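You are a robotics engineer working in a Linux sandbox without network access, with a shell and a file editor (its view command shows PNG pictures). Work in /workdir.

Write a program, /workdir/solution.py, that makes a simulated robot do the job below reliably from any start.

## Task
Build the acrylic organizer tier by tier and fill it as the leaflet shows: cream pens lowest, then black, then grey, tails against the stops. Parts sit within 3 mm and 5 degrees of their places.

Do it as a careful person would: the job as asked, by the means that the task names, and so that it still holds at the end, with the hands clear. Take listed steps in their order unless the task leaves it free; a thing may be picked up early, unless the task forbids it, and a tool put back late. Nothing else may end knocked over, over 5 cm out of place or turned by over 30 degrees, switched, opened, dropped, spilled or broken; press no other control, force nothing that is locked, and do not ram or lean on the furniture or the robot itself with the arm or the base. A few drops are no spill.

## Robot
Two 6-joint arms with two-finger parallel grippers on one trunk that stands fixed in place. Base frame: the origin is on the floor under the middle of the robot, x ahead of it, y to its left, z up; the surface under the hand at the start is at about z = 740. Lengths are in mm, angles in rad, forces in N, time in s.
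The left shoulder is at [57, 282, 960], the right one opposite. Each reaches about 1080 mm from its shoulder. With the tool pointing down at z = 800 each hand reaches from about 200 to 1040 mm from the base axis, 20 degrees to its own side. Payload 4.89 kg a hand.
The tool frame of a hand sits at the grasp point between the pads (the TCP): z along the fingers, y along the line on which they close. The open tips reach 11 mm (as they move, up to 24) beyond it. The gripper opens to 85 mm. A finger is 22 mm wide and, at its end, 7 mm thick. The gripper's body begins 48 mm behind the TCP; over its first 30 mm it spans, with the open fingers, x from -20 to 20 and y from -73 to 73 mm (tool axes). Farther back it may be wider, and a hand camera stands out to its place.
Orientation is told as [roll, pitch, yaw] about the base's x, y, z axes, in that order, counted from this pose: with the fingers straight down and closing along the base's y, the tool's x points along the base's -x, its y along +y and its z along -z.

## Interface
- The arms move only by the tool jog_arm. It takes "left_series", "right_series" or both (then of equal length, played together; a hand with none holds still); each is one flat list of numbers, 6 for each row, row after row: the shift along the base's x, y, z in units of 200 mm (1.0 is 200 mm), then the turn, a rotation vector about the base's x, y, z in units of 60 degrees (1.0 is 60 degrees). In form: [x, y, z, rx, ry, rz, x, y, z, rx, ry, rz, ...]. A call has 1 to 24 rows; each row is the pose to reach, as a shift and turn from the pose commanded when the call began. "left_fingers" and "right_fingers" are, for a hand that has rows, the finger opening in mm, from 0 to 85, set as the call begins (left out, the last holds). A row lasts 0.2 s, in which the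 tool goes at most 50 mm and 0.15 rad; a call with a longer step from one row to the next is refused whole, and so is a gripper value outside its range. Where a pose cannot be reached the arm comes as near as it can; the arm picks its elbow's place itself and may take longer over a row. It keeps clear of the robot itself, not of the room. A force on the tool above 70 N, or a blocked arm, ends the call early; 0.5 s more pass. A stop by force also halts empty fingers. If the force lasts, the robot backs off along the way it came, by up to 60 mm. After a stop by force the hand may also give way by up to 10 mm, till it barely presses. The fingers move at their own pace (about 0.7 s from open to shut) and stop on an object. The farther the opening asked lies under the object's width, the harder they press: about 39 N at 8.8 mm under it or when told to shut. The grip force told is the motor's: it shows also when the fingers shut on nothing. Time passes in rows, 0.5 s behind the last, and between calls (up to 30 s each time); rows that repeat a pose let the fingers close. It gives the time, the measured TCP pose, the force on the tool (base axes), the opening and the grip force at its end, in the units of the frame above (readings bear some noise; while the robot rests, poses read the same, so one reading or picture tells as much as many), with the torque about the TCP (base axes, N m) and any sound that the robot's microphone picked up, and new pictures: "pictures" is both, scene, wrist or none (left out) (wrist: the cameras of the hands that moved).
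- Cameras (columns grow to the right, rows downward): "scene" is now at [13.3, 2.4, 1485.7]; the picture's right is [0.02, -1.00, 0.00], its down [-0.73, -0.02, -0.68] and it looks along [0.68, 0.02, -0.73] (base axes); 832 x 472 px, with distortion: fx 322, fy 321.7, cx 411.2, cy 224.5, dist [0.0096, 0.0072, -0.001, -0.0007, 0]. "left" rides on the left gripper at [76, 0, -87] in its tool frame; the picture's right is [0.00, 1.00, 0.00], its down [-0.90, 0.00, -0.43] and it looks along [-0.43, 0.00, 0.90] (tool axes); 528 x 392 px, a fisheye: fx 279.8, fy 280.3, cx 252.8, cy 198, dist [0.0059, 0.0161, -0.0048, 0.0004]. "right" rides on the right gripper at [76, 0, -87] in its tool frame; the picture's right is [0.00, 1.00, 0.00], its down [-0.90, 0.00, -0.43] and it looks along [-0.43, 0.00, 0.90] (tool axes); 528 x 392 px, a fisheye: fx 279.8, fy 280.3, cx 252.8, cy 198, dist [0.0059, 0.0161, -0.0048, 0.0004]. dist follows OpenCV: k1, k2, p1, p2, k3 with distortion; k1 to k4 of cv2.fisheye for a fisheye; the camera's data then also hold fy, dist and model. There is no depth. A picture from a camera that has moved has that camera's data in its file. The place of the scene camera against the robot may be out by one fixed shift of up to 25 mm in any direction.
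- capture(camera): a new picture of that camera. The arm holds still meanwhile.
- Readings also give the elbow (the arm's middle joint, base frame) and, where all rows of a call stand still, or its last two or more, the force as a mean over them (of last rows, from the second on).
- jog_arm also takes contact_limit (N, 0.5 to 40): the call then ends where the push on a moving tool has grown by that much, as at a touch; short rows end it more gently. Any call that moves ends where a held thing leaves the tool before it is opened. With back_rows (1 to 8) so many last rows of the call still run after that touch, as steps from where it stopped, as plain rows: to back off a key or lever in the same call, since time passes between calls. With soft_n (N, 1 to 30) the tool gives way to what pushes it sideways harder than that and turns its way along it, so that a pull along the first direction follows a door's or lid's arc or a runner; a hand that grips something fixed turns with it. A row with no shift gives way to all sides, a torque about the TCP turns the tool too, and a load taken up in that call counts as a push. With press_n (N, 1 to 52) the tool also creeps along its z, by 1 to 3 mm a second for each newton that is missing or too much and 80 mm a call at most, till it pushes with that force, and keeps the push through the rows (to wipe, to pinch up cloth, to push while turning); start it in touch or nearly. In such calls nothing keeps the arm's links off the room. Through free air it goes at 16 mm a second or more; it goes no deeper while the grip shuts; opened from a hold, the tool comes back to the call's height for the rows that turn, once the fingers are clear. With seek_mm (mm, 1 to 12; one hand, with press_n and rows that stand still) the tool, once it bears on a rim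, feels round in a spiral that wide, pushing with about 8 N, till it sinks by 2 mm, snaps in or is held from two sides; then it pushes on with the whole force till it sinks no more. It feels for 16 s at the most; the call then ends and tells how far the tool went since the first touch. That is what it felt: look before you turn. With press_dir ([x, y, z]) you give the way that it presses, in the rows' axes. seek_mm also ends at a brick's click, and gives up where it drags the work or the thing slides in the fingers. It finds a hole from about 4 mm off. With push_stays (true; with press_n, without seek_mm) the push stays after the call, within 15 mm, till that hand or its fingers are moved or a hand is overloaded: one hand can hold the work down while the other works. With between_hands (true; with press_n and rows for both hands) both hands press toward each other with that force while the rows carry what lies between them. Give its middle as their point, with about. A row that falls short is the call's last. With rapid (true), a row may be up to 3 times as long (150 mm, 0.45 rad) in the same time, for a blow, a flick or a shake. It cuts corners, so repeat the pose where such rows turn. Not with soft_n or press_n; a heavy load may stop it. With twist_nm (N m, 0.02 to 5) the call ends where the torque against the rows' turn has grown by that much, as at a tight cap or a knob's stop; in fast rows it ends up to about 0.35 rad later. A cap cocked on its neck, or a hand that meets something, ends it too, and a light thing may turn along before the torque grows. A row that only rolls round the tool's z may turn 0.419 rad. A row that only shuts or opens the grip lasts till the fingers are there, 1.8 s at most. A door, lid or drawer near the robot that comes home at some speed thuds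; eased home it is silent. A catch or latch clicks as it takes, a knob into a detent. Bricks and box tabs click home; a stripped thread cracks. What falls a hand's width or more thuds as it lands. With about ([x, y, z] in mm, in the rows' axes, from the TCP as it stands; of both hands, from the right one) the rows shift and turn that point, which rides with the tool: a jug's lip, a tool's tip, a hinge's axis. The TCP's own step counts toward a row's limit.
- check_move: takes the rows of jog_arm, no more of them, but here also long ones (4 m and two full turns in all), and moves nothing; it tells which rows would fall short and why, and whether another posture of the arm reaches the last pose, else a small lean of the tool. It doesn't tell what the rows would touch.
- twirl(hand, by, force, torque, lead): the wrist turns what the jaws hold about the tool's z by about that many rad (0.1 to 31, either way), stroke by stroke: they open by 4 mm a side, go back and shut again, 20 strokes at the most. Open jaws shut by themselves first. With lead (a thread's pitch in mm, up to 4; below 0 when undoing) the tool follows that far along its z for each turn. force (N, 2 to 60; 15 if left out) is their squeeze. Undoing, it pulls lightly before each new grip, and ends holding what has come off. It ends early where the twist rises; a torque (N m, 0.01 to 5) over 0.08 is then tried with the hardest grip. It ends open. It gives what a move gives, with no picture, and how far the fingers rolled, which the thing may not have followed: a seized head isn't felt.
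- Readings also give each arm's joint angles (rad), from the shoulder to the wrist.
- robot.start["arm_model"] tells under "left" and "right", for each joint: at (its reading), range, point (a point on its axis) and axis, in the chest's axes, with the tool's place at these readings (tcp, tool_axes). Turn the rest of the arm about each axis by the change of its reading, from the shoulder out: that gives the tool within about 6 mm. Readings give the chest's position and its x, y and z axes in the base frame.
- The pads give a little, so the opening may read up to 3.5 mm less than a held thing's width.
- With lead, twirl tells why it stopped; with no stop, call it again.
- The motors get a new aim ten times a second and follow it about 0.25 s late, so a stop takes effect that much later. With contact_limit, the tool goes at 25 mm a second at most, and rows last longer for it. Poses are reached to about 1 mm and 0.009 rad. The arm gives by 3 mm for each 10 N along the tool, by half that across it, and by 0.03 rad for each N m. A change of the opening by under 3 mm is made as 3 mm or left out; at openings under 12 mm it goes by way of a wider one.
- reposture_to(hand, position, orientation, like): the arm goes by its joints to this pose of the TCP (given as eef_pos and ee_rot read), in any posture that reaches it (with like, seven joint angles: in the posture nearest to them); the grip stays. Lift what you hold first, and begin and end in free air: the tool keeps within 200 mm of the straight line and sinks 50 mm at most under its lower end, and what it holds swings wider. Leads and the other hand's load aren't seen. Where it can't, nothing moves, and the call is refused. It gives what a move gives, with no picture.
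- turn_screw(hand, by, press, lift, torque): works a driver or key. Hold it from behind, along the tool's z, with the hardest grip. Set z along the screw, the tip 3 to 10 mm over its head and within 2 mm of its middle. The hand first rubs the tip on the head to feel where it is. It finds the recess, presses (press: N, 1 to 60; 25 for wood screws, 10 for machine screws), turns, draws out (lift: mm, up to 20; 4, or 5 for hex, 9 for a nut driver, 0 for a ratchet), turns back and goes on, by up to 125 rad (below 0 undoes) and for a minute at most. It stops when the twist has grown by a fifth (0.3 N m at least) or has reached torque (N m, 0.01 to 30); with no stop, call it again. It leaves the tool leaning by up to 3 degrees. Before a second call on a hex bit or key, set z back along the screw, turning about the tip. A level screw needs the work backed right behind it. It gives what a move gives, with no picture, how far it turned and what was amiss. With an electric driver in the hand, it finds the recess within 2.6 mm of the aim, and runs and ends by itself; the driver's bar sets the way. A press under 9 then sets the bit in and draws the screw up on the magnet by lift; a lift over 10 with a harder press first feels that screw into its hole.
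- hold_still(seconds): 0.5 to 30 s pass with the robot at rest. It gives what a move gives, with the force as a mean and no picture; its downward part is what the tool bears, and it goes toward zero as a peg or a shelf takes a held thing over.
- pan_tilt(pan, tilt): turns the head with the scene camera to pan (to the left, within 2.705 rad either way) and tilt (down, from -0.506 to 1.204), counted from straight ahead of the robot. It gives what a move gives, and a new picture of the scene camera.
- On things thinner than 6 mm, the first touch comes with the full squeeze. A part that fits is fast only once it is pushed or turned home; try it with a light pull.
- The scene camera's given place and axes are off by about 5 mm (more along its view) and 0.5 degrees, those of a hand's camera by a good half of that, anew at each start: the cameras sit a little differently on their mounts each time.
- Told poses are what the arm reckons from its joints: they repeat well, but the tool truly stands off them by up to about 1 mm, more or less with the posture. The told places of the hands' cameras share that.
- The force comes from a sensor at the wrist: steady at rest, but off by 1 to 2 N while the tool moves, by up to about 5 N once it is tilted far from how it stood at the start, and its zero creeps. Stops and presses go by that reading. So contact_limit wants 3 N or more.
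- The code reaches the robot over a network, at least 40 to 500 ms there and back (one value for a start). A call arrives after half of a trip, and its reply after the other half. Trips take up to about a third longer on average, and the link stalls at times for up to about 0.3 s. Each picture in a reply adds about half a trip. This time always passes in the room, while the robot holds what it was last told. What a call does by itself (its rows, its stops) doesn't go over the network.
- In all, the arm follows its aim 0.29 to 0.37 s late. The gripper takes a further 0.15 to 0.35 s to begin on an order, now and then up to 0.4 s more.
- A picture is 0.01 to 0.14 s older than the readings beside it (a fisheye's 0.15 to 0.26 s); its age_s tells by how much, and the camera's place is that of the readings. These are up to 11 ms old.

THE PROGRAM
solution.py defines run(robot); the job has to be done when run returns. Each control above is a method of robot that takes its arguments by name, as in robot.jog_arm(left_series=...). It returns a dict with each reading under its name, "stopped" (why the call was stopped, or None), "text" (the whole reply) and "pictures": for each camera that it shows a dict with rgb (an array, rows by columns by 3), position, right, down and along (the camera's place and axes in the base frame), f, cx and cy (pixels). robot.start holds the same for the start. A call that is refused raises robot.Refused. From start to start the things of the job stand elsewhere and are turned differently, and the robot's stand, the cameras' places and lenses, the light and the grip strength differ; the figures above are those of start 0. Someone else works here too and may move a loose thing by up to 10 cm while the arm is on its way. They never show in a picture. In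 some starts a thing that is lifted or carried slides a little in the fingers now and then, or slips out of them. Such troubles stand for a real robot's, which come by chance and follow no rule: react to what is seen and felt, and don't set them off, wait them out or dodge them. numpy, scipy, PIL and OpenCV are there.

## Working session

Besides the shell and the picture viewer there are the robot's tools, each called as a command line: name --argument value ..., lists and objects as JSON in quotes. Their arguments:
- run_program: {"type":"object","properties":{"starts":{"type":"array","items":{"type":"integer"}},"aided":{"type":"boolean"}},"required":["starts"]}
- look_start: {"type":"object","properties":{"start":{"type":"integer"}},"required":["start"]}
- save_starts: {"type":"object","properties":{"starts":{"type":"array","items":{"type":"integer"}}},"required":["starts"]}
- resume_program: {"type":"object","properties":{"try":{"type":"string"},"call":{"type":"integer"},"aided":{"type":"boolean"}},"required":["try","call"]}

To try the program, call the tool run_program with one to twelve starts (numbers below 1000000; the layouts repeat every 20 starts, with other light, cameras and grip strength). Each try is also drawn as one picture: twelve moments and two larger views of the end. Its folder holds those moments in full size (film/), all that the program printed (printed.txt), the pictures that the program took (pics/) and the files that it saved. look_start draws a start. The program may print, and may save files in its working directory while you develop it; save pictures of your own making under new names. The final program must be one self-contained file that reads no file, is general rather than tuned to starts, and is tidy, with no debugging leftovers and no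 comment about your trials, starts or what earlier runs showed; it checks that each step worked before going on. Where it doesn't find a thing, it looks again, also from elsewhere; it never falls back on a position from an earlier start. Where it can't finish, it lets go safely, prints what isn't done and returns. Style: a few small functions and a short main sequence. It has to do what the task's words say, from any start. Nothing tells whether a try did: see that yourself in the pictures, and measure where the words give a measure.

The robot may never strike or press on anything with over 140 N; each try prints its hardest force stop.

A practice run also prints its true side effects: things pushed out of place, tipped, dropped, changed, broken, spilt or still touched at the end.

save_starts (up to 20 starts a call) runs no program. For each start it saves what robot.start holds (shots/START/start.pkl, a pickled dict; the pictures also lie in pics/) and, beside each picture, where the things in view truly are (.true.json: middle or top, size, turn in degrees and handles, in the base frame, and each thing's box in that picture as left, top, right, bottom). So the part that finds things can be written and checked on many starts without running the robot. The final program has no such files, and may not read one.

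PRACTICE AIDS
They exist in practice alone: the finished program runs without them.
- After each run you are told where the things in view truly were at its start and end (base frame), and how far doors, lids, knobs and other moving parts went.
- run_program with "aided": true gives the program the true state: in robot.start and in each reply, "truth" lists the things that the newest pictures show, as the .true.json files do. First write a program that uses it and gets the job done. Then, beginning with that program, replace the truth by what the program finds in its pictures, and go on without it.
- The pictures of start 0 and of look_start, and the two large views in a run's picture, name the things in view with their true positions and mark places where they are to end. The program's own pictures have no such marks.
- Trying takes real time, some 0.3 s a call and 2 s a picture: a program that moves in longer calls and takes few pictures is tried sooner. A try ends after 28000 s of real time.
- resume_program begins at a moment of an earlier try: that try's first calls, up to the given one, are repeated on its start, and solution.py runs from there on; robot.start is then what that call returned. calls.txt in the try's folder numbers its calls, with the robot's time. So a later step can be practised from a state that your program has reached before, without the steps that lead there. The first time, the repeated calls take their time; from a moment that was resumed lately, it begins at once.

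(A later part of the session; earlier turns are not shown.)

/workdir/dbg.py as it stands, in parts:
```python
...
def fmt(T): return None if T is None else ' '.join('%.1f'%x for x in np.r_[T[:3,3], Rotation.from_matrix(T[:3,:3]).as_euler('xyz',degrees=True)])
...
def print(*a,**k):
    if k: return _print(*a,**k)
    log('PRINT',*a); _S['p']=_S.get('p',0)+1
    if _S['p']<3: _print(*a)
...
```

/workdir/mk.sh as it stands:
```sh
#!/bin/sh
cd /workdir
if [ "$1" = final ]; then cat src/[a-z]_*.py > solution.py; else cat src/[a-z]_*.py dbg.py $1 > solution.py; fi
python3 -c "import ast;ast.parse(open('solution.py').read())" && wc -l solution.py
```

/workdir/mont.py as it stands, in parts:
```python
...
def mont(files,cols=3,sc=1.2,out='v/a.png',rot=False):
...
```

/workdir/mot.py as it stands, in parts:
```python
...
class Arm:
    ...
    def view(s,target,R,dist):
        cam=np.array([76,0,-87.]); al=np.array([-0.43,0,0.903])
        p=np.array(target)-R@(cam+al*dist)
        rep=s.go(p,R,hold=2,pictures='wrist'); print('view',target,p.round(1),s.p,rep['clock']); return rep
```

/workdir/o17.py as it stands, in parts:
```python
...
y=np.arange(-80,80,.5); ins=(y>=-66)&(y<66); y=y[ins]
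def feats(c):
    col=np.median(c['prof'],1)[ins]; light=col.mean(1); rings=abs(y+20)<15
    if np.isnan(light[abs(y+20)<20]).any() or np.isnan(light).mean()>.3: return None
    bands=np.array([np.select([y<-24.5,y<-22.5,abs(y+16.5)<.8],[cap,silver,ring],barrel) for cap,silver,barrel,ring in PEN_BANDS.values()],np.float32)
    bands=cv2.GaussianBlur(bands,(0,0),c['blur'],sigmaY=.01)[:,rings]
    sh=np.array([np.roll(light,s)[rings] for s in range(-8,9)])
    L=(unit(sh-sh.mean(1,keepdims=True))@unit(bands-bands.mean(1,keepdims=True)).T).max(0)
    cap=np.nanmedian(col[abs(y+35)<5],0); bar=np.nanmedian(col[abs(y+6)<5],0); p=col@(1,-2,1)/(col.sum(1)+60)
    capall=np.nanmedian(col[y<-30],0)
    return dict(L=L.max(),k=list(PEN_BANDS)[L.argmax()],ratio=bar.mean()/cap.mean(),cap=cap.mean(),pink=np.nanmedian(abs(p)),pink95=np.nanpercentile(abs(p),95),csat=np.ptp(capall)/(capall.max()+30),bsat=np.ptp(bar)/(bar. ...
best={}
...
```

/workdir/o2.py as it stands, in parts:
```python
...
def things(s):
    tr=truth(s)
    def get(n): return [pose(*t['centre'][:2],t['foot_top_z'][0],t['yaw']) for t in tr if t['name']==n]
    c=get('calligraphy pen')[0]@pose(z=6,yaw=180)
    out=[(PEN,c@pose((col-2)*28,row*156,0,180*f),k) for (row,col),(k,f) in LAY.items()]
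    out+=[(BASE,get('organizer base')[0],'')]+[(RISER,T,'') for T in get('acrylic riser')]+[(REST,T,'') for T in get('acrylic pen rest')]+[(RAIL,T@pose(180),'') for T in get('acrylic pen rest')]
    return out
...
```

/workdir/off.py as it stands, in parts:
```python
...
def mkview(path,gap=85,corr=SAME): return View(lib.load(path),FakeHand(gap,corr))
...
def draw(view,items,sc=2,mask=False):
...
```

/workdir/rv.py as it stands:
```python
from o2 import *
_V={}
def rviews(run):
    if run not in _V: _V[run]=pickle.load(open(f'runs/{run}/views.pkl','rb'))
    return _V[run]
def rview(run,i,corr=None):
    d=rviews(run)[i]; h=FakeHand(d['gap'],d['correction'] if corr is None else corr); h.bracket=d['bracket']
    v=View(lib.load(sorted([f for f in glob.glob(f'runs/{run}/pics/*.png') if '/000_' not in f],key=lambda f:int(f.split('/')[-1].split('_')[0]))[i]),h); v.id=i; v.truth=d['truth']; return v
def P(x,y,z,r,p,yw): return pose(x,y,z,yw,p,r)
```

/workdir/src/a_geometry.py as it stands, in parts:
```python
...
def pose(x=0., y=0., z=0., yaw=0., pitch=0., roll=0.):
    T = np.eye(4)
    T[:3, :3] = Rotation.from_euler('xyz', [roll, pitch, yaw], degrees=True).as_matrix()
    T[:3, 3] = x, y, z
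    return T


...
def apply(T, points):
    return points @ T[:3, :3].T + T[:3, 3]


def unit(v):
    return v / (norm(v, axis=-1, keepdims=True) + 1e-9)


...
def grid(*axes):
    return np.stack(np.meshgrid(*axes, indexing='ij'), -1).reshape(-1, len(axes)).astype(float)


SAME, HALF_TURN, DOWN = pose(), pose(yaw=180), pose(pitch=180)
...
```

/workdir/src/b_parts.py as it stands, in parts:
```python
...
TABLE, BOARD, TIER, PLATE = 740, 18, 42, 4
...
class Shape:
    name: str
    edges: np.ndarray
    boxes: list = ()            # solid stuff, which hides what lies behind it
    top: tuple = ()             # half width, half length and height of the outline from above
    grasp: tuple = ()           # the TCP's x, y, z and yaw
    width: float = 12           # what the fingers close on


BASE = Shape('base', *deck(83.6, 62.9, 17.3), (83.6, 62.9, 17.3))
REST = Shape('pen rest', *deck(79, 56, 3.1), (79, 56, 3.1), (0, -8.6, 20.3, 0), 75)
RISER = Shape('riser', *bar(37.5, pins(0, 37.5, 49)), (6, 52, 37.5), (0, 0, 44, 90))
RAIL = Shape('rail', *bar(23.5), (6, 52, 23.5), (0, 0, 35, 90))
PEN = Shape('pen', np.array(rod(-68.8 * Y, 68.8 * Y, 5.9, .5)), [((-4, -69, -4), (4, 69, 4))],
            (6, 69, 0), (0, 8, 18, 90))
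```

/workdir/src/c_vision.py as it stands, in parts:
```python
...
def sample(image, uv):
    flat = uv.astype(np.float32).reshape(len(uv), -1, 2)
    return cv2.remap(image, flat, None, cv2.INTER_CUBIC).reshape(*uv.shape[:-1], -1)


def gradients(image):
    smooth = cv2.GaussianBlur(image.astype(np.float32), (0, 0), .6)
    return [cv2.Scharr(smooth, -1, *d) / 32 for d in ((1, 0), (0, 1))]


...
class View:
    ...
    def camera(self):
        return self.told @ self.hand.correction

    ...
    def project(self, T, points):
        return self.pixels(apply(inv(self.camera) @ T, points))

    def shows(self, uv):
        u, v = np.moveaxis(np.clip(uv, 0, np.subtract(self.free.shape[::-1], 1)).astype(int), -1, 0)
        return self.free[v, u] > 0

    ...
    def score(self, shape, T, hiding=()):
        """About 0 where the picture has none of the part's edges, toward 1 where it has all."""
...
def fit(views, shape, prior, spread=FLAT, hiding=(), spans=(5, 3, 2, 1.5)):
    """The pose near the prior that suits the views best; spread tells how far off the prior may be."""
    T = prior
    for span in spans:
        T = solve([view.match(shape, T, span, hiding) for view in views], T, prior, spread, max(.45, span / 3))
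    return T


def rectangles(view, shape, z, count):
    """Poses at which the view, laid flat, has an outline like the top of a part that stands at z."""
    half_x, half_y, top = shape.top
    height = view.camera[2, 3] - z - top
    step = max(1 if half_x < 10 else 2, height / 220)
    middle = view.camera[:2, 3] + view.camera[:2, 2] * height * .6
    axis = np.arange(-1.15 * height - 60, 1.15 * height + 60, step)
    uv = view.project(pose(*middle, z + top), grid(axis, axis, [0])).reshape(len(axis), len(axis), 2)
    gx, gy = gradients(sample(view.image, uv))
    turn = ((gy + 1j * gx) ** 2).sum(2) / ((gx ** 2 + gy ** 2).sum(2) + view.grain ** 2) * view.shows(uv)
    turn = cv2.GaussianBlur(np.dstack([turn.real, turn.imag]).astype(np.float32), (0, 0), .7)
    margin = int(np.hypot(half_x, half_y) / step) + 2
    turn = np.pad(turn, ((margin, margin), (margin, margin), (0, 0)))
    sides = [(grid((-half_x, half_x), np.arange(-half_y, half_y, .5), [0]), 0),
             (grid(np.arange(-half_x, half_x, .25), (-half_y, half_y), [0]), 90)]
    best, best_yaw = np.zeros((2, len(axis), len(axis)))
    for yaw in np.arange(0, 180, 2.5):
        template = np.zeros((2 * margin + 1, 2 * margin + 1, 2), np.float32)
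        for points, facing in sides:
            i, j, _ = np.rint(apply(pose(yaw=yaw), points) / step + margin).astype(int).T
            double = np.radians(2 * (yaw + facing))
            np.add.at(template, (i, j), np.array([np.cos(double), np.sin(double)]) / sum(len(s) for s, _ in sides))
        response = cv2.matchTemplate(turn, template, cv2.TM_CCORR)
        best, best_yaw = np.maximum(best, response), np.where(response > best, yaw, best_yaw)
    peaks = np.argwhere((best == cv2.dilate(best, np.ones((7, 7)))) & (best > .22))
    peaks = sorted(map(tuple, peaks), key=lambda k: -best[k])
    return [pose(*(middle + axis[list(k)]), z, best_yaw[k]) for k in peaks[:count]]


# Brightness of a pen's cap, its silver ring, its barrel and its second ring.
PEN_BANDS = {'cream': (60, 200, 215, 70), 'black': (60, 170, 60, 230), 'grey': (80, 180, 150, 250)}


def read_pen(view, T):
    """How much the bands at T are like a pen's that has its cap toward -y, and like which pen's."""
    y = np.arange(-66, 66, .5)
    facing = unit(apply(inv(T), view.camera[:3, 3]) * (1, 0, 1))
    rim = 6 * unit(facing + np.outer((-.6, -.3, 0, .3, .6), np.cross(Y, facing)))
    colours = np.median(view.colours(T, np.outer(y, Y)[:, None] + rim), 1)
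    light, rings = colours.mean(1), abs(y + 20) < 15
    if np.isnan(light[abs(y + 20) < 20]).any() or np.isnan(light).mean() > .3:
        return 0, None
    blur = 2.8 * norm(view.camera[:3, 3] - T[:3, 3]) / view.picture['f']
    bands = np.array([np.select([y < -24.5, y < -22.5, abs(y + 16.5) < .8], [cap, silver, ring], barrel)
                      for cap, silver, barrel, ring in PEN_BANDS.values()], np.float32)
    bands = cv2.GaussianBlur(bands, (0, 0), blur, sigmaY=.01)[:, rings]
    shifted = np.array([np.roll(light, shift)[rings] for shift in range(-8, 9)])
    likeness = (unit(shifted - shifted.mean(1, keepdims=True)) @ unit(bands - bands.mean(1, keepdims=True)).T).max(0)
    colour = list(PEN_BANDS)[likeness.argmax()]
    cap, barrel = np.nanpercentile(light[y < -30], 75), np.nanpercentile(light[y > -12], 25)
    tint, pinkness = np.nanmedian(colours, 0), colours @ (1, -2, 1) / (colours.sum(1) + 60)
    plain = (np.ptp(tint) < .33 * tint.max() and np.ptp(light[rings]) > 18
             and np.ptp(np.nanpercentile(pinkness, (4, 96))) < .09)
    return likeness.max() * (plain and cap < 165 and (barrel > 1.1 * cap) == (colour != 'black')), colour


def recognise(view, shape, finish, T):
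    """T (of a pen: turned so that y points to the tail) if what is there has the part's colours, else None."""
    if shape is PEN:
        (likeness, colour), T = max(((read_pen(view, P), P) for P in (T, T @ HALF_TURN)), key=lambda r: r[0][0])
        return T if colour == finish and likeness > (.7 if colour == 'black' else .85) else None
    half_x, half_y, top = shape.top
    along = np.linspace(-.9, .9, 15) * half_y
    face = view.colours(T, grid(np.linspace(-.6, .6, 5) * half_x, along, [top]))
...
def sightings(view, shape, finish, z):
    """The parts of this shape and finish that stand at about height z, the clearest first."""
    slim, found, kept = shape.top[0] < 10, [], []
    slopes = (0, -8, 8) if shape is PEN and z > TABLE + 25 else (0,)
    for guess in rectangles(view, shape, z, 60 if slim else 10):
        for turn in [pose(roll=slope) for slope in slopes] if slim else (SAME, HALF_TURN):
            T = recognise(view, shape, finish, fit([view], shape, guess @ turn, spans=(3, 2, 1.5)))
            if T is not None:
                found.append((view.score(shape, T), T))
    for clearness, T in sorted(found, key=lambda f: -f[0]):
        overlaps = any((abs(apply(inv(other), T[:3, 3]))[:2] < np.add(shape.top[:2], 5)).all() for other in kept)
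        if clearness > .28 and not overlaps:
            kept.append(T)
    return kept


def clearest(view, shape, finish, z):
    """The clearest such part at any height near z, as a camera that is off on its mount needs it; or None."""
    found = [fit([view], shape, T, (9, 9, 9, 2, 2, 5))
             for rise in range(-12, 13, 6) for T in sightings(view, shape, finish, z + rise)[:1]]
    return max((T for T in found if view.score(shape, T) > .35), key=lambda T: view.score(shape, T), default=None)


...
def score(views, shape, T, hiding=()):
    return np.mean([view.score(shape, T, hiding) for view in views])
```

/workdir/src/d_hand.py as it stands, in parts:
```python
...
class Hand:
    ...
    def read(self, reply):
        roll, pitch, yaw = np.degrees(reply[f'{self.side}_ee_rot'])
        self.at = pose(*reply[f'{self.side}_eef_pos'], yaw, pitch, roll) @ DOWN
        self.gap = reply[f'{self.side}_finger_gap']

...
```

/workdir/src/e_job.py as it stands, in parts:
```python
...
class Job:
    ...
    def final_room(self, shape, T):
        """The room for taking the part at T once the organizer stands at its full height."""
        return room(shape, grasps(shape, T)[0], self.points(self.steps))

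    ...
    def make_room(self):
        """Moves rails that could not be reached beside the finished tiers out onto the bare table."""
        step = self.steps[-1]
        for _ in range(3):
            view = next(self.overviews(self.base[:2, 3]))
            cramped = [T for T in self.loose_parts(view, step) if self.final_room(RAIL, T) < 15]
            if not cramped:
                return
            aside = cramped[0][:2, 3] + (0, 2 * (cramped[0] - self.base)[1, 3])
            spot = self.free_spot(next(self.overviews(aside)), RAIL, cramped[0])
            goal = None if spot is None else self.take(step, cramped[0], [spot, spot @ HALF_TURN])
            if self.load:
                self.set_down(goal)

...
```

```bash
cd /workdir && cat >> o17.py <<'EOF'
G=[c for c in best.values() if c['true'][0]=='black' and c['h']<200 and c['score']>.55]
M=np.array([np.median(c['prof'],1)[ins].mean(1) for c in G]); k=abs(y+20)<9
print(len(G),[(a,int(b)) for a,b in zip(y[k],np.nanmean(M,0)[k])])
for col in ('cream','grey'):
    G=[c for c in best.values() if c['true'][0]==col and c['h']<200 and c['score']>.55]
    M=np.array([np.median(c['prof'],1)[ins].mean(1) for c in G]); print(col,np.nanmean(M,0)[k].astype(int))
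EOF
python3 o17.py | tail -6
```

```text
    amp [ 14.435  92.313 111.211 138.699 164.331 177.181 179.009]
26 [(np.float64(-28.5), 45), (np.float64(-28.0), 45), (np.float64(-27.5), 44), (np.float64(-27.0), 44), (np.float64(-26.5), 42), (np.float64(-26.0), 43), (np.float64(-25.5), 52), (np.float64(-25.0), 80), (np.float64(-24.5), 109), (np.float64(-24.0), 120), (np.float64(-23.5), 116), (np.float64(-23.0), 95), (np.float64(-22.5), 69), (np.float64(-22.0), 51), (np.float64(-21.5), 47), (np.float64(-21.0), 46), (np.float64(-20.5), 45), (np.float64(-20.0), 45), (np.float64(-19.5), 44), (np.float64(-19.0), 43), (np.float64(-18.5), 42), (np.float64(-18.0), 45), (np.float64(-17.5), 59), (np.float64(-17.0), 93), (np.float64(-16.5), 139), (np.float64(-16.0), 168), (np.float64(-15.5), 153), (np.float64(-15.0), 107), (np.float64(-14.5), 67), (np.float64(-14.0), 52), (np.float64(-13.5), 49), (np.float64(-13.0), 47), (np.float64(-12.5), 45), (np.float64(-12.0), 44), (np.float64(-11.5), 44)]
cream [ 46  46  45  45  45  46  57  82 107 119 134 161 180 190 191 192 193 194
 194 194 194 193 183 155 110  83 100 144 178 193 197 197 196 196 196]
grey [ 61  61  61  60  60  60  69  87 103 112 116 118 121 120 119 120 122 123
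 123 124 124 125 133 151 175 189 181 158 141 133 131 129 127 127 127]
```

```bash
cd /workdir && python3 - <<'EOF'
p='src/c_vision.py'; s=open(p).read()
a=s.index("# Brightness of a pen's cap"); b=s.index("    half_x, half_y, top = shape.top\n    along")
s=s[:a]+'''# Brightness of a pen's cap, its silver ring, its barrel and its second ring.
PEN_BANDS = {'cream': (45, 125, 195, 40), 'black': (45, 135, 45, 215), 'grey': (60, 115, 122, 220)}


def read_pen(view, T):
    """How much the bands at T are like a pen's that has its cap toward -y, and which pen it is, if any."""
    y = np.arange(-66, 66, .5)
    facing = unit(apply(inv(T), view.camera[:3, 3]) * (1, 0, 1))
    rim = 6 * unit(facing + np.outer((-.6, -.3, 0, .3, .6), np.cross(Y, facing)))
    colours = np.median(view.colours(T, np.outer(y, Y)[:, None] + rim), 1)
    light, rings = colours.mean(1), abs(y + 20) < 15
    if np.isnan(light[abs(y + 20) < 20]).any() or np.isnan(light).mean() > .3:
        return 0, None
    blur = 2.8 * norm(view.camera[:3, 3] - T[:3, 3]) / view.picture['f']
    bands = np.array([np.select([y < -25, y < -23, abs(y + 16) < .8], [cap, silver, ring], barrel)
                      for cap, silver, barrel, ring in PEN_BANDS.values()], np.float32)
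    bands = cv2.GaussianBlur(bands, (0, 0), blur, sigmaY=.01)[:, rings]
    shifted = np.array([np.roll(light, shift)[rings] for shift in range(-8, 9)])
    likeness = (unit(shifted - shifted.mean(1, keepdims=True)) @ unit(bands - bands.mean(1, keepdims=True)).T).max(0)
    colour, cap = list(PEN_BANDS)[likeness.argmax()], np.median(colours[abs(y + 35) < 5], 0)
    brighter = np.median(light[abs(y + 6) < 5]) / cap.mean()
    hue = abs(colours @ (1, -2, 1)) / (colours.sum(1) + 60)
    is_pen = ({'cream': brighter > 1.9, 'black': brighter < 1.55, 'grey': brighter > 1.35}[colour]
              and likeness.max() > (.75 if colour == 'black' else .86) and np.ptp(light[rings]) > 40
              and np.nanmedian(hue) < .05 and np.nanpercentile(hue, 95) < .085 and np.ptp(cap) < .22 * (cap.max() + 30))
    return likeness.max(), colour if is_pen else None


def recognise(view, shape, finish, T):
    """T (of a pen: turned so that y points to the tail) if what is there has the part's colours, else None."""
    if shape is PEN:
        (_, colour), T = max(((read_pen(view, P), P) for P in (T, T @ HALF_TURN)), key=lambda r: r[0][0])
        return T if colour == finish else None
'''+s[b:]
open(p,'w').write(s)
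EOF
sed -i 's/y<-24.5,y<-22.5,abs(y+16.5)/y<-25,y<-23,abs(y+16)/' o17.py; python3 o17.py | grep "kind\| L "; python3 o14.py
```

```text
cream 140 kind ok 138
    L [0.708 0.953 0.968 0.982 0.993 0.996 0.997]
black 118 kind ok 117
    L [0.512 0.758 0.801 0.899 0.952 0.967 0.974]
grey 125 kind ok 121
    L [0.843 0.857 0.934 0.977 0.992 0.995 0.998]
131 ok
MISS 200 9 329 black 606 -160 | MISS 200 9 329 grey 608 -216 | FALSE 200 22 329 grey 622 -182 0.44 | FALSE 200 22 329 black 744 -154 0.41 | MISS 200 22 329 black 606 -160 | MISS 200 25 180 black 609 -271 | FALSE 200 26 158 grey 672 -215 0.61 | FALSE 200 26 158 cream 671 -186 0.38 | MISS 200 31 180 black 609 -271 | FALSE 200 32 157 grey 580 -189 0.32 | FALSE 311 9 328 black 438 415 0.4 | MISS 311 9 328 black 470 -105 | MISS 311 9 328 black 469 -216 | FALSE 311 16 328 black 440 442 0.63 | FALSE 311 16 328 cream 620 -253 0.36 | MISS 311 16 328 black 470 -105 | MISS 311 16 328 black 469 -216 | MISS 311 17 398 black 625 -163 | MISS 311 17 398 black 624 -219 | MISS 311 18 179 grey 468 -244 | FALSE 311 21 157 black 470 -246 0.48 | MISS 311 28 179 grey 625 -191 | MISS 418 17 330 black 549 -39 | MISS 418 17 330 black 705 -95 | MISS 418 20 183 black 705 -151 | MISS 418 21 160 black 705 -151 | MISS 418 23 160 cream 705 -39 | MISS 418 23 160 black 705 -151 | MISS 418 28 401 black 549 -39 | MISS 418 28 401 black 549 -151 | MISS 418 28 401 black 705 -95 | MISS 418 28 401 black 705 -151 | MISS 104 12 329 black 406 -241 | MISS 104 12 329 black 405 -352 | FALSE 104 21 329 cream 430 -8 0.56 | FALSE 104 21 329 cream 552 -384 0.29 | MISS 104 21 329 cream 560 -383 | MISS 104 22 179 black 560 -355 | FALSE 104 28 329 cream 419 -10 0.62 | FALSE 104 28 329 cream 442 -26 0.59 | 
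```

```bash
cd /workdir && cat > o18.py <<'EOF'
from rv import *
ims=[]
for run,i,xy in [('009_start311',16,(470,-105)),('009_start311',16,(469,-216)),('009_start418',17,(705,-95)),('008_start104',12,(405,-352)),('009_start418',20,(705,-151)),('009_start200',25,(609,-271)),('009_start200',26,(672,-215)),('009_start311',21,(470,-246)),('009_start311',16,(440,442))]:
    v=rview(run,i); s=int(run[-3:])%20
    R=rectangles(v,PEN,756,60); C=[fit([v],PEN,g,spans=(3,2,1.5)) for g in R]
    near=[(k,T) for k,T in enumerate(C) if norm(T[:2,3]-xy)<12]
    print(run,i,xy,[(k,fmt(T)[:2]+fmt(T)[5:],round(v.score(PEN,T),2),[(round(float(a),2),b) for a,b in (read_pen(v,T),read_pen(v,T@HALF_TURN))]) for k,T in near][:3])
    Q=min([T for sh,T,k in things(s) if sh is PEN],key=lambda T:norm(T[:2,3]-xy)); Q=fit([v],PEN,Q); print('    true',fmt(Q),round(v.score(PEN,Q),2),read_pen(v,Q))
    im=draw(v,[(PEN,T,'') for k,T in near[:1]],3); c=(v.project(pose(*xy,756),np.zeros(3))*3).astype(int); w=150 if v.camera[2,3]>1000 else 300
    im=np.pad(im,((w+50,w+50),(w+50,w+50),(0,0)))[c[1]+50:c[1]+2*w+50,c[0]+50:c[0]+2*w+50]; ims.append(cv2.resize(im,(400,400)))
mont(ims,3,1)
EOF
python3 o18.py
```

```text
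009_start311 16 (470, -105) [(54, [468.95, -99.13, 94.65], 0.45, [(0.65, None), (0.79, None)])]
    true [468.58, -105.62, 756.0, -0.0, -0.0, -91.08] 0.75 (np.float32(0.8325663), 'black')
009_start311 16 (469, -216) [(24, [467.56, -204.12, 87.66], 0.28, [(0.76, None), (0.08, None)])]
    true [465.7, -218.08, 756.0, 0.0, -0.0, 88.9] 0.74 (np.float32(0.76273906), 'black')
009_start418 17 (705, -95) []
    true [705.69, -95.08, 756.0, -0.0, 0.0, -90.02] 0.69 (np.float32(0.83923006), 'black')
008_start104 12 (405, -352) []
    true [400.89, -351.63, 756.0, 0.0, -0.0, 89.39] 0.7 (np.float32(0.850162), 'black')
009_start418 20 (705, -151) [(49, [705.68, -139.72, 89.49], 0.41, [(-0.03, None), (0.11, None)]), (51, [709.03, -139.74, 89.53], 0.24, [(-0.02, None), (0.12, None)])]
    true [703.97, -152.92, 756.0, -0.0, -0.0, -90.81] 0.7 (np.float32(0.897989), 'black')
009_start200 25 (609, -271) []
    true [610.5, -271.91, 756.0, 0.0, -0.0, 92.9] 0.7 (np.float32(0.89642155), 'black')
009_start200 26 (672, -215) [(10, [672.8, -216.0, 94.71], 0.61, [(0.88, 'grey'), (0.1, None)])]
    true [608.32, -216.84, 756.0, 0.0, 0.0, -87.32] 0.7 (0, None)
009_start311 21 (470, -246) [(38, [470.88, -246.06, 88.84], 0.48, [(0.37, None), (0.82, 'black')])]
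    true [468.33, -246.07, 756.0, 0.0, -0.0, -91.08] 0.56 (np.float32(0.8207735), 'black')
009_start311 16 (440, 442) [(22, [440.2, 442.92, 177.24], 0.63, [(0.84, 'black'), (-0.13, None)])]
    true [468.58, -105.62, 756.0, -0.0, -0.0, -91.08] 0.75 (np.float32(0.8325663), 'black')
```

View /workdir/v/a.png

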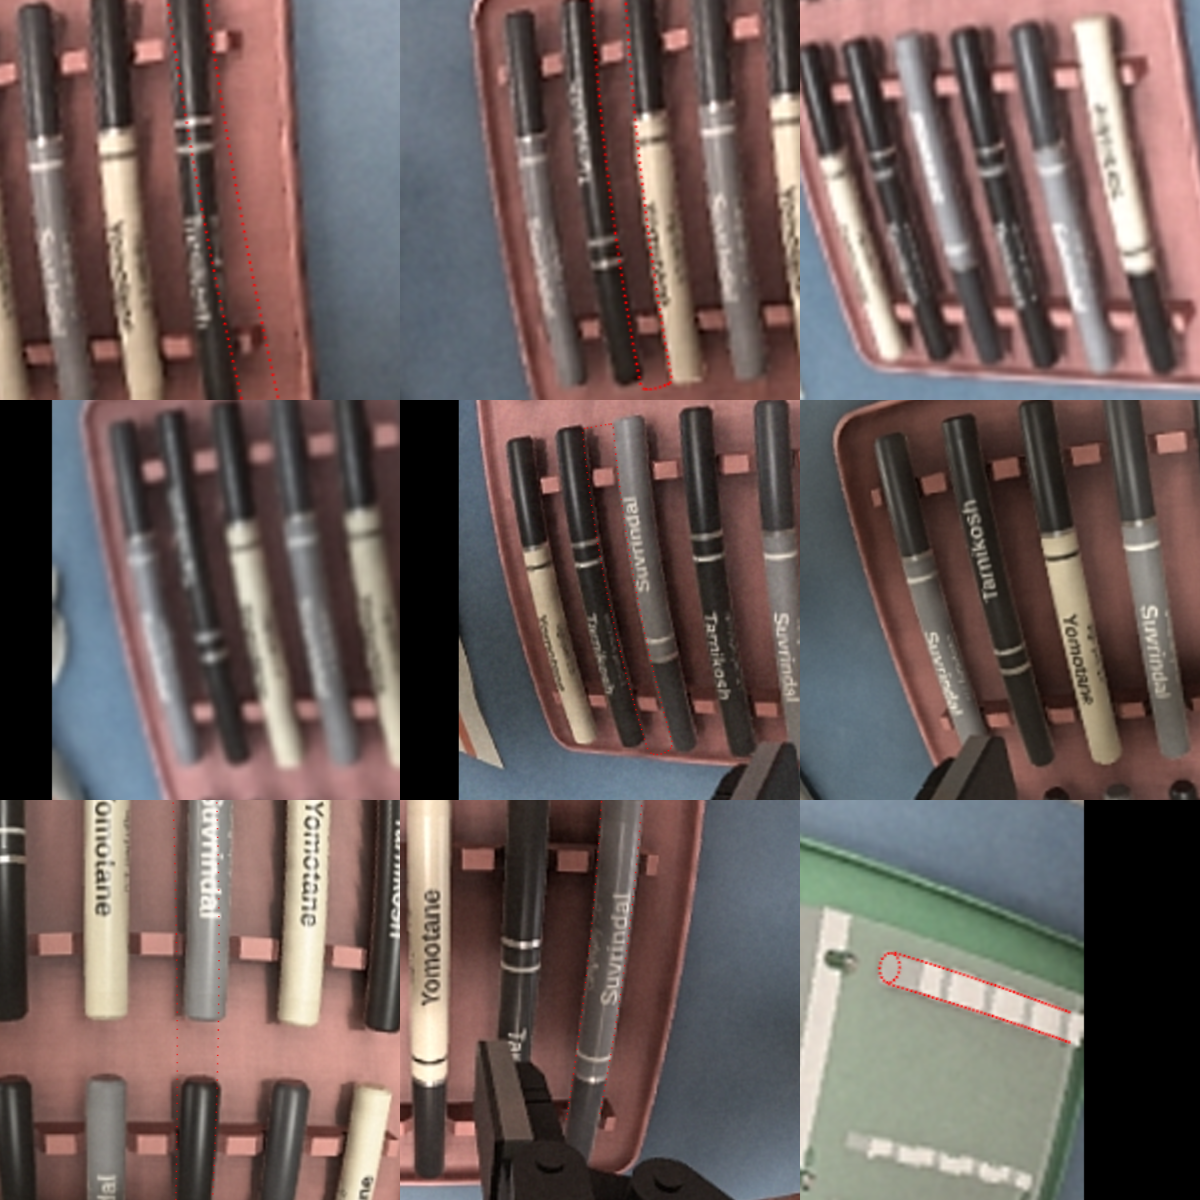

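```bash
cd /workdir && cat > o19.py <<'EOF'
from rv import *
import inspect as I
code=src[src.index('def rectangles('):src.index("    peaks = np.argwhere((best")]+"    return best,best_yaw,middle,axis,turn[margin:-margin,margin:-margin]\n"
exec(code.replace('def rectangles(','def rect2('))
ims=[]
for run,i,xy in [('009_start311',16,(468.6,-105.6)),('009_start418',17,(705.7,-95)),('008_start104',12,(401,-351.6)),('009_start200',25,(610.5,-272))]:
    v=rview(run,i); best,by,mid,axis,turn=rect2(v,PEN,756,60)
    a,b=[np.argmin(abs(axis+mid[k]-xy[k])) for k in (0,1)]
    peaks=np.sort(best[(best==cv2.dilate(best,np.ones((7,7))))&(best>.22)])[::-1]
    print(run,i,'at true',best[a-2:a+3,b-2:b+3].max().round(2),'n peaks',len(peaks),'rank',(peaks>best[a-2:a+3,b-2:b+3].max()).sum(),peaks[[0,10,30,59]].round(2))
    st=axis[1]-axis[0]; w=int(100/st)
    im=cv2.applyColorMap((best[a-w:a+w,b-w:b+w]*400).clip(0,255).astype(np.uint8),2); im[w,w]=255
    t=((turn[a-w:a+w,b-w:b+w,0]+1)*127).clip(0,255).astype(np.uint8)
    ims+=[cv2.resize(im,(380,380),interpolation=0),cv2.resize(np.dstack([t]*3),(380,380),interpolation=0)]
mont(ims,4,1)
EOF
python3 o19.py
```

```text
009_start311 16 at true 0.59 n peaks 761 rank 55 [0.73 0.67 0.62 0.58]
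009_start418 17 at true 0.57 n peaks 749 rank 150 [0.78 0.68 0.64 0.62]
008_start104 12 at true 0.52 n peaks 692 rank 169 [0.76 0.67 0.63 0.6 ]
009_start200 25 at true 0.55 n peaks 643 rank 77 [0.74 0.67 0.61 0.57]
```

View /workdir/v/a.png

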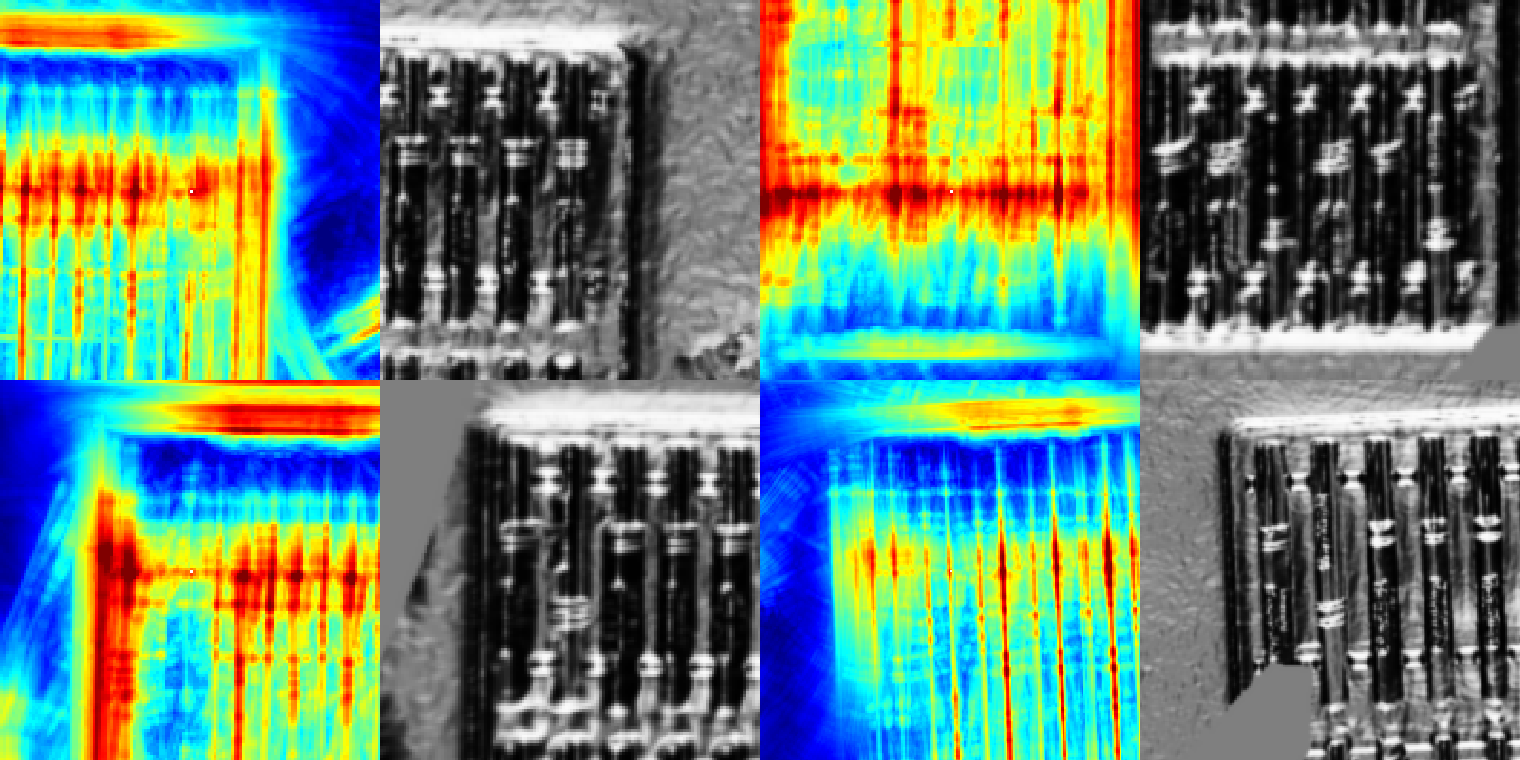

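```bash
cd /workdir && python3 - <<'EOF'
p='src/c_vision.py'; s=open(p).read()
a=s.index("def rectangles("); b=s.index("# Brightness of a pen's cap")
s=s[:a]+'''def hue(colours):
    """How pink or green the colours are: the trays are, the parts are not."""
    return abs(colours @ (1, -2, 1)) / (colours.sum(-1) + 60)


def rectangles(view, shape, z, count):
    """Poses at which the view, laid flat, has an outline like the top of a part that stands at z."""
    half_x, half_y, top = shape.top
    height = view.camera[2, 3] - z - top
    step = max(1 if shape.slim else 2, height / 220)
    middle = view.camera[:2, 3] + view.camera[:2, 2] * height * .6
    axis = np.arange(-1.15 * height - 60, 1.15 * height + 60, step)
    uv = view.project(pose(*middle, z + top), grid(axis, axis, [0])).reshape(len(axis), len(axis), 2)
    flat = sample(view.image, uv).clip(0)
    gx, gy = gradients(flat)
    turn = ((gy + 1j * gx) ** 2).sum(2) / ((gx ** 2 + gy ** 2).sum(2) + view.grain ** 2)
    features = np.dstack([turn.real, turn.imag, np.minimum(hue(flat) / .08, 1)]) * view.shows(uv)[..., None]
    margin = int(np.hypot(half_x, half_y + 6) / step) + 2
    features = np.pad(cv2.GaussianBlur(features.astype(np.float32), (0, 0), .7), ((margin, margin), (margin, margin), (0, 0)))
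    along, across = np.arange(-half_y, half_y, .5), np.arange(-half_x, half_x, .25)
    sides, ends = grid((-half_x, half_x), along, [0]), grid(across, (-half_y, half_y), [0])
    inside, around = grid((-3, 0, 3), along, [0]), np.r_[sides * (1.5, 1, 1), ends * (1, 1.05, 1)]
    best, best_yaw = np.zeros((2, len(axis), len(axis)))
    for yaw in np.arange(0, 180, 2.5):
        template = np.zeros((2 * margin + 1, 2 * margin + 1, 3), np.float32)
        edge = np.array([np.cos(np.radians(2 * yaw)), np.sin(np.radians(2 * yaw)), 0]) / (len(sides) + len(ends))
        tinted = .5 * shape.slim * Z
        for points, weight in ((sides, edge), (ends, -edge), (inside, -tinted / len(inside)), (around, tinted / len(around))):
            i, j, _ = np.rint(apply(pose(yaw=yaw), points) / step + margin).astype(int).T
            np.add.at(template, (i, j), weight)
        response = cv2.matchTemplate(features, template, cv2.TM_CCORR)
        best, best_yaw = np.maximum(best, response), np.where(response > best, yaw, best_yaw)
    peaks = np.argwhere((best == cv2.dilate(best, np.ones((7, 7)))) & (best > .22))
    peaks = sorted(map(tuple, peaks), key=lambda k: -best[k])
    return [pose(*(middle + axis[list(k)]), z, best_yaw[k]) for k in peaks[:count]]


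'''+s[b:]
s=s.replace('''    hue = abs(colours @ (1, -2, 1)) / (colours.sum(1) + 60)
''','''    tinted = np.nanmax(np.convolve(hue(colours), np.ones(20) / 20, 'valid'))
''')
s=s.replace("and np.nanmedian(hue) < .05 and np.nanpercentile(hue, 95) < .085 and np.ptp(cap) < .22 * (cap.max() + 30))","and tinted < .065 and cap.mean() < 150 and np.ptp(cap) < .22 * (cap.max() + 30))")
s=s.replace("    slim, found, kept = shape.top[0] < 10, [], []\n","    found, kept = [], []\n").replace("60 if slim else 10","60 if shape.slim else 10").replace("if slim else (SAME","if shape.slim else (SAME")
open(p,'w').write(s)
p='src/b_parts.py'; s=open(p).read()
s=s.replace('''    width: float = 12           # what the fingers close on
''','''    width: float = 12           # what the fingers close on

    @property
    def slim(self):
        return self.top[0] < 10
''')
open(p,'w').write(s)
EOF
time python3 o14.py
```

```text
152 ok
MISS 200 9 329 grey 608 -216 | FALSE 200 32 157 grey 580 -189 0.32 | MISS 311 17 398 black 624 -219 | MISS 311 18 179 grey 468 -244 | FALSE 311 21 157 black 470 -246 0.48 | MISS 311 28 179 grey 625 -191 | MISS 418 28 401 black 549 -151 | MISS 418 28 401 black 705 -151 | FALSE 104 21 329 cream 430 -8 0.56 | FALSE 104 28 329 cream 419 -10 0.62 | FALSE 104 28 329 cream 442 -26 0.59 | 
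real	0m46.862s
user	1m25.652s
sys	0m0.352s
```

```bash
cd /workdir && cp src/c_vision.py /tmp/cv.bak && sed -i 's|colours = np.median(view.colours(T, np.outer(y, Y)\[:, None\] + rim), 1)|colours = np.percentile(view.colours(T, np.outer(y, Y)[:, None] + rim), 30, 1)|' src/c_vision.py && python3 o14.py
```

```text
151 ok
MISS 311 17 398 black 469 -216 | MISS 311 17 398 black 624 -219 | MISS 311 28 179 grey 625 -191 | MISS 418 21 160 cream 705 -179 | MISS 418 23 160 cream 705 -179 | MISS 418 28 401 black 549 -151 | MISS 418 28 401 black 705 -151 | FALSE 104 21 329 cream 430 -8 0.56 | FALSE 104 28 329 cream 419 -10 0.62 | FALSE 104 28 329 cream 442 -26 0.59 | 
```

```bash
cd /workdir && python3 - <<'EOF'
p='src/e_job.py'; s=open(p).read()
s=s.replace("if self.final_room(RAIL, T) < 15]","if self.final_room(RAIL, T) < 15 and view.score(RAIL, T) > .45]")
open(p,'w').write(s)
EOF
./mk.sh
```

```text
1010 solution.py
```

run_program --starts '[200,311,418,526]' --aided true

```text
start 200: the program ran to its end; ended at 5 s after 3 calls; force stops 0; side effects: none; picture: runs/010_start200/film.png
truly, at the start (base frame, mm): organizer base middle [698.0, 79.0, 760.0], turned -180.0 degrees; sign pen middle [610.0, -243.0, 756.0], turned 92.0 degrees; sign pen middle [762.0, -153.0, 756.0], turned -88.0 degrees; sign pen middle [768.0, -293.0, 756.0], turned 92.0 degrees; sign pen middle [607.0, -187.0, 756.0], turned 92.0 degrees; acrylic riser middle [613.0, 272.0, 769.0], turned -91.0 degrees; acrylic riser middle [749.0, 269.0, 769.0], turned -91.0 degrees; acrylic pen rest middle [616.0, 380.0, 757.0], turned -91.0 degrees; technical pen middle [606.0, -159.0, 756.0], turned 92.0 degrees; technical pen middle [764.0, -209.0, 756.0], turned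 92.0 degrees; technical pen middle [611.0, -271.0, 756.0], turned -88.0 degrees; technical pen middle [767.0, -265.0, 756.0], turned 92.0 degrees; acrylic riser middle [612.0, 236.0, 769.0], turned -91.0 degrees; acrylic riser middle [748.0, 233.0, 769.0], turned -91.0 degrees; acrylic pen rest middle [752.0, 377.0, 757.0], turned -91.0 degrees; calligraphy pen middle [609.0, -215.0, 756.0], turned 92.0 degrees
truly, at the end (base frame, mm): organizer base middle [698.0, 79.0, 760.0], turned -180.0 degrees; sign pen middle [610.0, -243.0, 756.0], turned 92.0 degrees; sign pen middle [762.0, -153.0, 756.0], turned -88.0 degrees; sign pen middle [768.0, -293.0, 756.0], turned 92.0 degrees; sign pen middle [607.0, -187.0, 756.0], turned 92.0 degrees; acrylic riser middle [613.0, 272.0, 769.0], turned -91.0 degrees; acrylic riser middle [749.0, 269.0, 769.0], turned -91.0 degrees; acrylic pen rest middle [616.0, 380.0, 757.0], turned -91.0 degrees; technical pen middle [606.0, -159.0, 756.0], turned 92.0 degrees; technical pen middle [764.0, -209.0, 756.0], turned 92.0 degrees; technical pen middle [611.0, -271.0, 756.0], turned -88.0 degrees; technical pen middle [767.0, -265.0, 756.0], turned 92.0 degrees; acrylic riser middle [612.0, 236.0, 769.0], turned -91.0 degrees; acrylic riser middle [748.0, 233.0, 769.0], turned -91.0 degrees; acrylic pen rest middle [752.0, 377.0, 757.0], turned -91.0 degrees; calligraphy pen middle [609.0, -215.0, 756.0], turned 92.0 degrees
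CRASH see log

start 311: the program ran to its end; ended at 5 s after 3 calls; force stops 0; side effects: none; picture: runs/010_start311/film.png
truly, at the start (base frame, mm): organizer base middle [571.0, 57.0, 760.0], turned 119.0 degrees; sign pen middle [470.0, -189.0, 756.0], turned 89.0 degrees; sign pen middle [627.0, -108.0, 756.0], turned -91.0 degrees; sign pen middle [625.0, -248.0, 756.0], turned 89.0 degrees; sign pen middle [470.0, -133.0, 756.0], turned 89.0 degrees; acrylic riser middle [473.0, 320.0, 769.0], turned -93.0 degrees; acrylic riser middle [609.0, 314.0, 769.0], turned -93.0 degrees; acrylic pen rest middle [478.0, 428.0, 757.0], turned -93.0 degrees; technical pen middle [471.0, -105.0, 756.0], turned 89.0 degrees; technical pen middle [626.0, -164.0, 756.0], turned 89.0 degrees; technical pen middle [469.0, -217.0, 756.0], turned -91.0 degrees; technical pen middle [625.0, -220.0, 756.0], turned 89.0 degrees; acrylic riser middle [472.0, 284.0, 769.0], turned -93.0 degrees; acrylic riser middle [607.0, 278.0, 769.0], turned -93.0 degrees; acrylic pen rest middle [614.0, 422.0, 757.0], turned -93.0 degrees; calligraphy pen middle [470.0, -161.0, 756.0], turned 89.0 degrees
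truly, at the end (base frame, mm): organizer base middle [571.0, 57.0, 760.0], turned 119.0 degrees; sign pen middle [470.0, -189.0, 756.0], turned 89.0 degrees; sign pen middle [627.0, -108.0, 756.0], turned -91.0 degrees; sign pen middle [625.0, -248.0, 756.0], turned 89.0 degrees; sign pen middle [470.0, -133.0, 756.0], turned 89.0 degrees; acrylic riser middle [473.0, 320.0, 769.0], turned -93.0 degrees; acrylic riser middle [609.0, 314.0, 769.0], turned -93.0 degrees; acrylic pen rest middle [478.0, 428.0, 757.0], turned -93.0 degrees; technical pen middle [471.0, -105.0, 756.0], turned 89.0 degrees; technical pen middle [626.0, -164.0, 756.0], turned 89.0 degrees; technical pen middle [469.0, -217.0, 756.0], turned -91.0 degrees; technical pen middle [625.0, -220.0, 756.0], turned 89.0 degrees; acrylic riser middle [472.0, 284.0, 769.0], turned -93.0 degrees; acrylic riser middle [607.0, 278.0, 769.0], turned -93.0 degrees; acrylic pen rest middle [614.0, 422.0, 757.0], turned -93.0 degrees; calligraphy pen middle [470.0, -161.0, 756.0], turned 89.0 degrees
CRASH see log

start 418: the program ran to its end; ended at 6 s after 3 calls; force stops 0; side effects: none; picture: runs/010_start418/film.png
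truly, at the start (base frame, mm): organizer base middle [695.0, 167.0, 760.0], turned 149.0 degrees; sign pen middle [549.0, -123.0, 756.0], turned 90.0 degrees; sign pen middle [705.0, -41.0, 756.0], turned -90.0 degrees; sign pen middle [704.0, -181.0, 756.0], turned 90.0 degrees; sign pen middle [549.0, -67.0, 756.0], turned 90.0 degrees; acrylic riser middle [556.0, 417.0, 769.0], turned -94.0 degrees; acrylic riser middle [692.0, 409.0, 769.0], turned -94.0 degrees; acrylic pen rest middle [563.0, 525.0, 757.0], turned -94.0 degrees; technical pen middle [549.0, -39.0, 756.0], turned 90.0 degrees; technical pen middle [705.0, -97.0, 756.0], turned 90.0 degrees; technical pen middle [549.0, -151.0, 756.0], turned -90.0 degrees; technical pen middle [705.0, -153.0, 756.0], turned 90.0 degrees; acrylic riser middle [554.0, 381.0, 769.0], turned -94.0 degrees; acrylic riser middle [690.0, 373.0, 769.0], turned -94.0 degrees; acrylic pen rest middle [699.0, 516.0, 757.0], turned -94.0 degrees; calligraphy pen middle [549.0, -95.0, 756.0], turned 90.0 degrees
truly, at the end (base frame, mm): organizer base middle [695.0, 167.0, 760.0], turned 149.0 degrees; sign pen middle [549.0, -123.0, 756.0], turned 90.0 degrees; sign pen middle [705.0, -41.0, 756.0], turned -90.0 degrees; sign pen middle [704.0, -181.0, 756.0], turned 90.0 degrees; sign pen middle [549.0, -67.0, 756.0], turned 90.0 degrees; acrylic riser middle [556.0, 417.0, 769.0], turned -94.0 degrees; acrylic riser middle [692.0, 409.0, 769.0], turned -94.0 degrees; acrylic pen rest middle [563.0, 525.0, 757.0], turned -94.0 degrees; technical pen middle [549.0, -39.0, 756.0], turned 90.0 degrees; technical pen middle [705.0, -97.0, 756.0], turned 90.0 degrees; technical pen middle [549.0, -151.0, 756.0],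 turned -90.0 degrees; technical pen middle [705.0, -153.0, 756.0], turned 90.0 degrees; acrylic riser middle [554.0, 381.0, 769.0], turned -94.0 degrees; acrylic riser middle [690.0, 373.0, 769.0], turned -94.0 degrees; acrylic pen rest middle [699.0, 516.0, 757.0], turned -94.0 degrees; calligraphy pen middle [549.0, -95.0, 756.0], turned 90.0 degrees
CRASH see log

start 526: the program ran to its end; ended at 7 s after 3 calls; force stops 0; side effects: none; picture: runs/010_start526/film.png
truly, at the start (base frame, mm): organizer base middle [568.0, 161.0, 760.0], turned -90.0 degrees; sign pen middle [498.0, -148.0, 756.0], turned 90.0 degrees; sign pen middle [654.0, -63.0, 756.0], turned -90.0 degrees; sign pen middle [655.0, -203.0, 756.0], turned 90.0 degrees; sign pen middle [498.0, -92.0, 756.0], turned 90.0 degrees; acrylic riser middle [527.0, 367.0, 769.0], turned -90.0 degrees; acrylic riser middle [663.0, 367.0, 769.0], turned -90.0 degrees; acrylic pen rest middle [527.0, 475.0, 757.0], turned -90.0 degrees; technical pen middle [498.0, -64.0, 756.0], turned 90.0 degrees; technical pen middle [654.0, -119.0, 756.0], turned 90.0 degrees; technical pen middle [499.0, -176.0, 756.0], turned -90.0 degrees; technical pen middle [655.0, -175.0, 756.0], turned 90.0 degrees; acrylic riser middle [527.0, 331.0, 769.0], turned -90.0 degrees; acrylic riser middle [663.0, 331.0, 769.0], turned -90.0 degrees; acrylic pen rest middle [663.0, 475.0, 757.0], turned -90.0 degrees; calligraphy pen middle [498.0, -120.0, 756.0], turned 90.0 degrees
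truly, at the end (base frame, mm): organizer base middle [568.0, 161.0, 760.0], turned -90.0 degrees; sign pen middle [498.0, -148.0, 756.0], turned 90.0 degrees; sign pen middle [654.0, -63.0, 756.0], turned -90.0 degrees; sign pen middle [655.0, -203.0, 756.0], turned 90.0 degrees; sign pen middle [498.0, -92.0, 756.0], turned 90.0 degrees; acrylic riser middle [527.0, 367.0, 769.0], turned -90.0 degrees; acrylic riser middle [663.0, 367.0, 769.0], turned -90.0 degrees; acrylic pen rest middle [527.0, 475.0, 757.0], turned -90.0 degrees; technical pen middle [498.0, -64.0, 756.0], turned 90.0 degrees; technical pen middle [654.0, -119.0, 756.0], turned 90.0 degrees; technical pen middle [499.0, -176.0, 756.0], turned -90.0 degrees; technical pen middle [655.0, -175.0, 756.0], turned 90.0 degrees; acrylic riser middle [527.0, 331.0, 769.0], turned -90.0 degrees; acrylic riser middle [663.0, 331.0, 769.0], turned -90.0 degrees; acrylic pen rest middle [663.0, 475.0, 757.0], turned -90.0 degrees; calligraphy pen middle [498.0, -120.0, 756.0], turned 90.0 degrees
CRASH see log
```

```bash
cd /workdir && tail -12 runs/010_start200/log.txt
```

```text
  File "solution.py", line 414, in clearest
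    for rise in range(-12, 13, 6) for T in sightings(view, shape, finish, z + rise)[:1]]
                                           ~~~~~~~~~^^^^^^^^^^^^^^^^^^^^^^^^^^^^^^^
  File "solution.py", line 399, in sightings
    for guess in rectangles(view, shape, z, 60 if shape.slim else 10):
                 ~~~~~~~~~~^^^^^^^^^^^^^^^^^^^^^^^^^^^^^^^^^^^^^^^^^^
  File "solution.py", line 341, in rectangles
    np.add.at(template, (i, j), weight)
    ~~~~~~~~~^^^^^^^^^^^^^^^^^^^^^^^^^^
IndexError: index 119 is out of bounds for axis 0 with size 113

   3     5 END real 1
```

```bash
cd /workdir && python3 - <<'EOF'
p='src/c_vision.py'; s=open(p).read()
s=s.replace("margin = int(np.hypot(half_x, half_y + 6) / step) + 2","margin = int(np.hypot(half_x + 3, half_y + 3) / step) + 2")
s=s.replace("np.r_[sides * (1.5, 1, 1), ends * (1, 1.05, 1)]","np.r_[sides + 3 * X * np.sign(sides), ends + 3 * Y * np.sign(ends)]")
open(p,'w').write(s)
EOF
cat > smoke.py <<'EOF'
from o2 import *
v=mkview('shots/6/pics/000_left.png')
print('base',fmt(clearest(v,BASE,'wood',TABLE)))
for sh,f,z in ((RAIL,'wood',744),(RISER,'acrylic',744),(REST,'acrylic',744),(PEN,'black',756)):
    t=time.time(); print(sh.name,[(int(T[0,3]),int(T[1,3]),round(v.score(sh,T),2)) for T in sightings(v,sh,f,z)],round(time.time()-t,1))
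import ast,builtins
tree=ast.parse(src); names={n.id for n in ast.walk(tree) if isinstance(n,ast.Name) and isinstance(n.ctx,ast.Load)}
defined={n.id for n in ast.walk(tree) if isinstance(n,ast.Name) and not isinstance(n.ctx,ast.Load)}|{a.arg for n in ast.walk(tree) if isinstance(n,ast.arguments) for a in n.args+n.kwonlyargs+[x for x in (n.vararg,n.kwarg) if x]}|{n.name for n in ast.walk(tree) if isinstance(n,(ast.FunctionDef,ast.ClassDef,ast.ExceptHandler))}
print('undefined',names-defined-set(dir(builtins))-{'np','cv2','inv','norm','Rotation','dataclass'},'unused',{n.name for n in ast.walk(tree) if isinstance(n,ast.FunctionDef)}-names-{n.attr for n in ast.walk(tree) if isinstance(n,ast.Attribute)})
at={n.attr for n in ast.walk(tree) if isinstance(n,ast.Attribute) and isinstance(n.value,ast.Name) and n.value.id in('self','job','hand','view','load')}
st={n.attr for n in ast.walk(tree) if isinstance(n,ast.Attribute) and isinstance(n.ctx,ast.Store)}
print('attrs?',at-st-defined)
EOF
python3 smoke.py && ./mk.sh
```

```text
base [566.77, 161.95, 747.35, 0.31, -0.45, -89.42]
rail [(664, 296, 0.72), (525, 296, 0.61)] 2.5
riser [(665, 333, 0.74), (526, 369, 0.72), (665, 369, 0.7), (526, 333, 0.63)] 2.6
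pen rest [(526, 478, 0.55), (664, 478, 0.54)] 1.3
pen [] 3.2
undefined set() unused {'run', '__init__'}
attrs? set()
1010 solution.py
```

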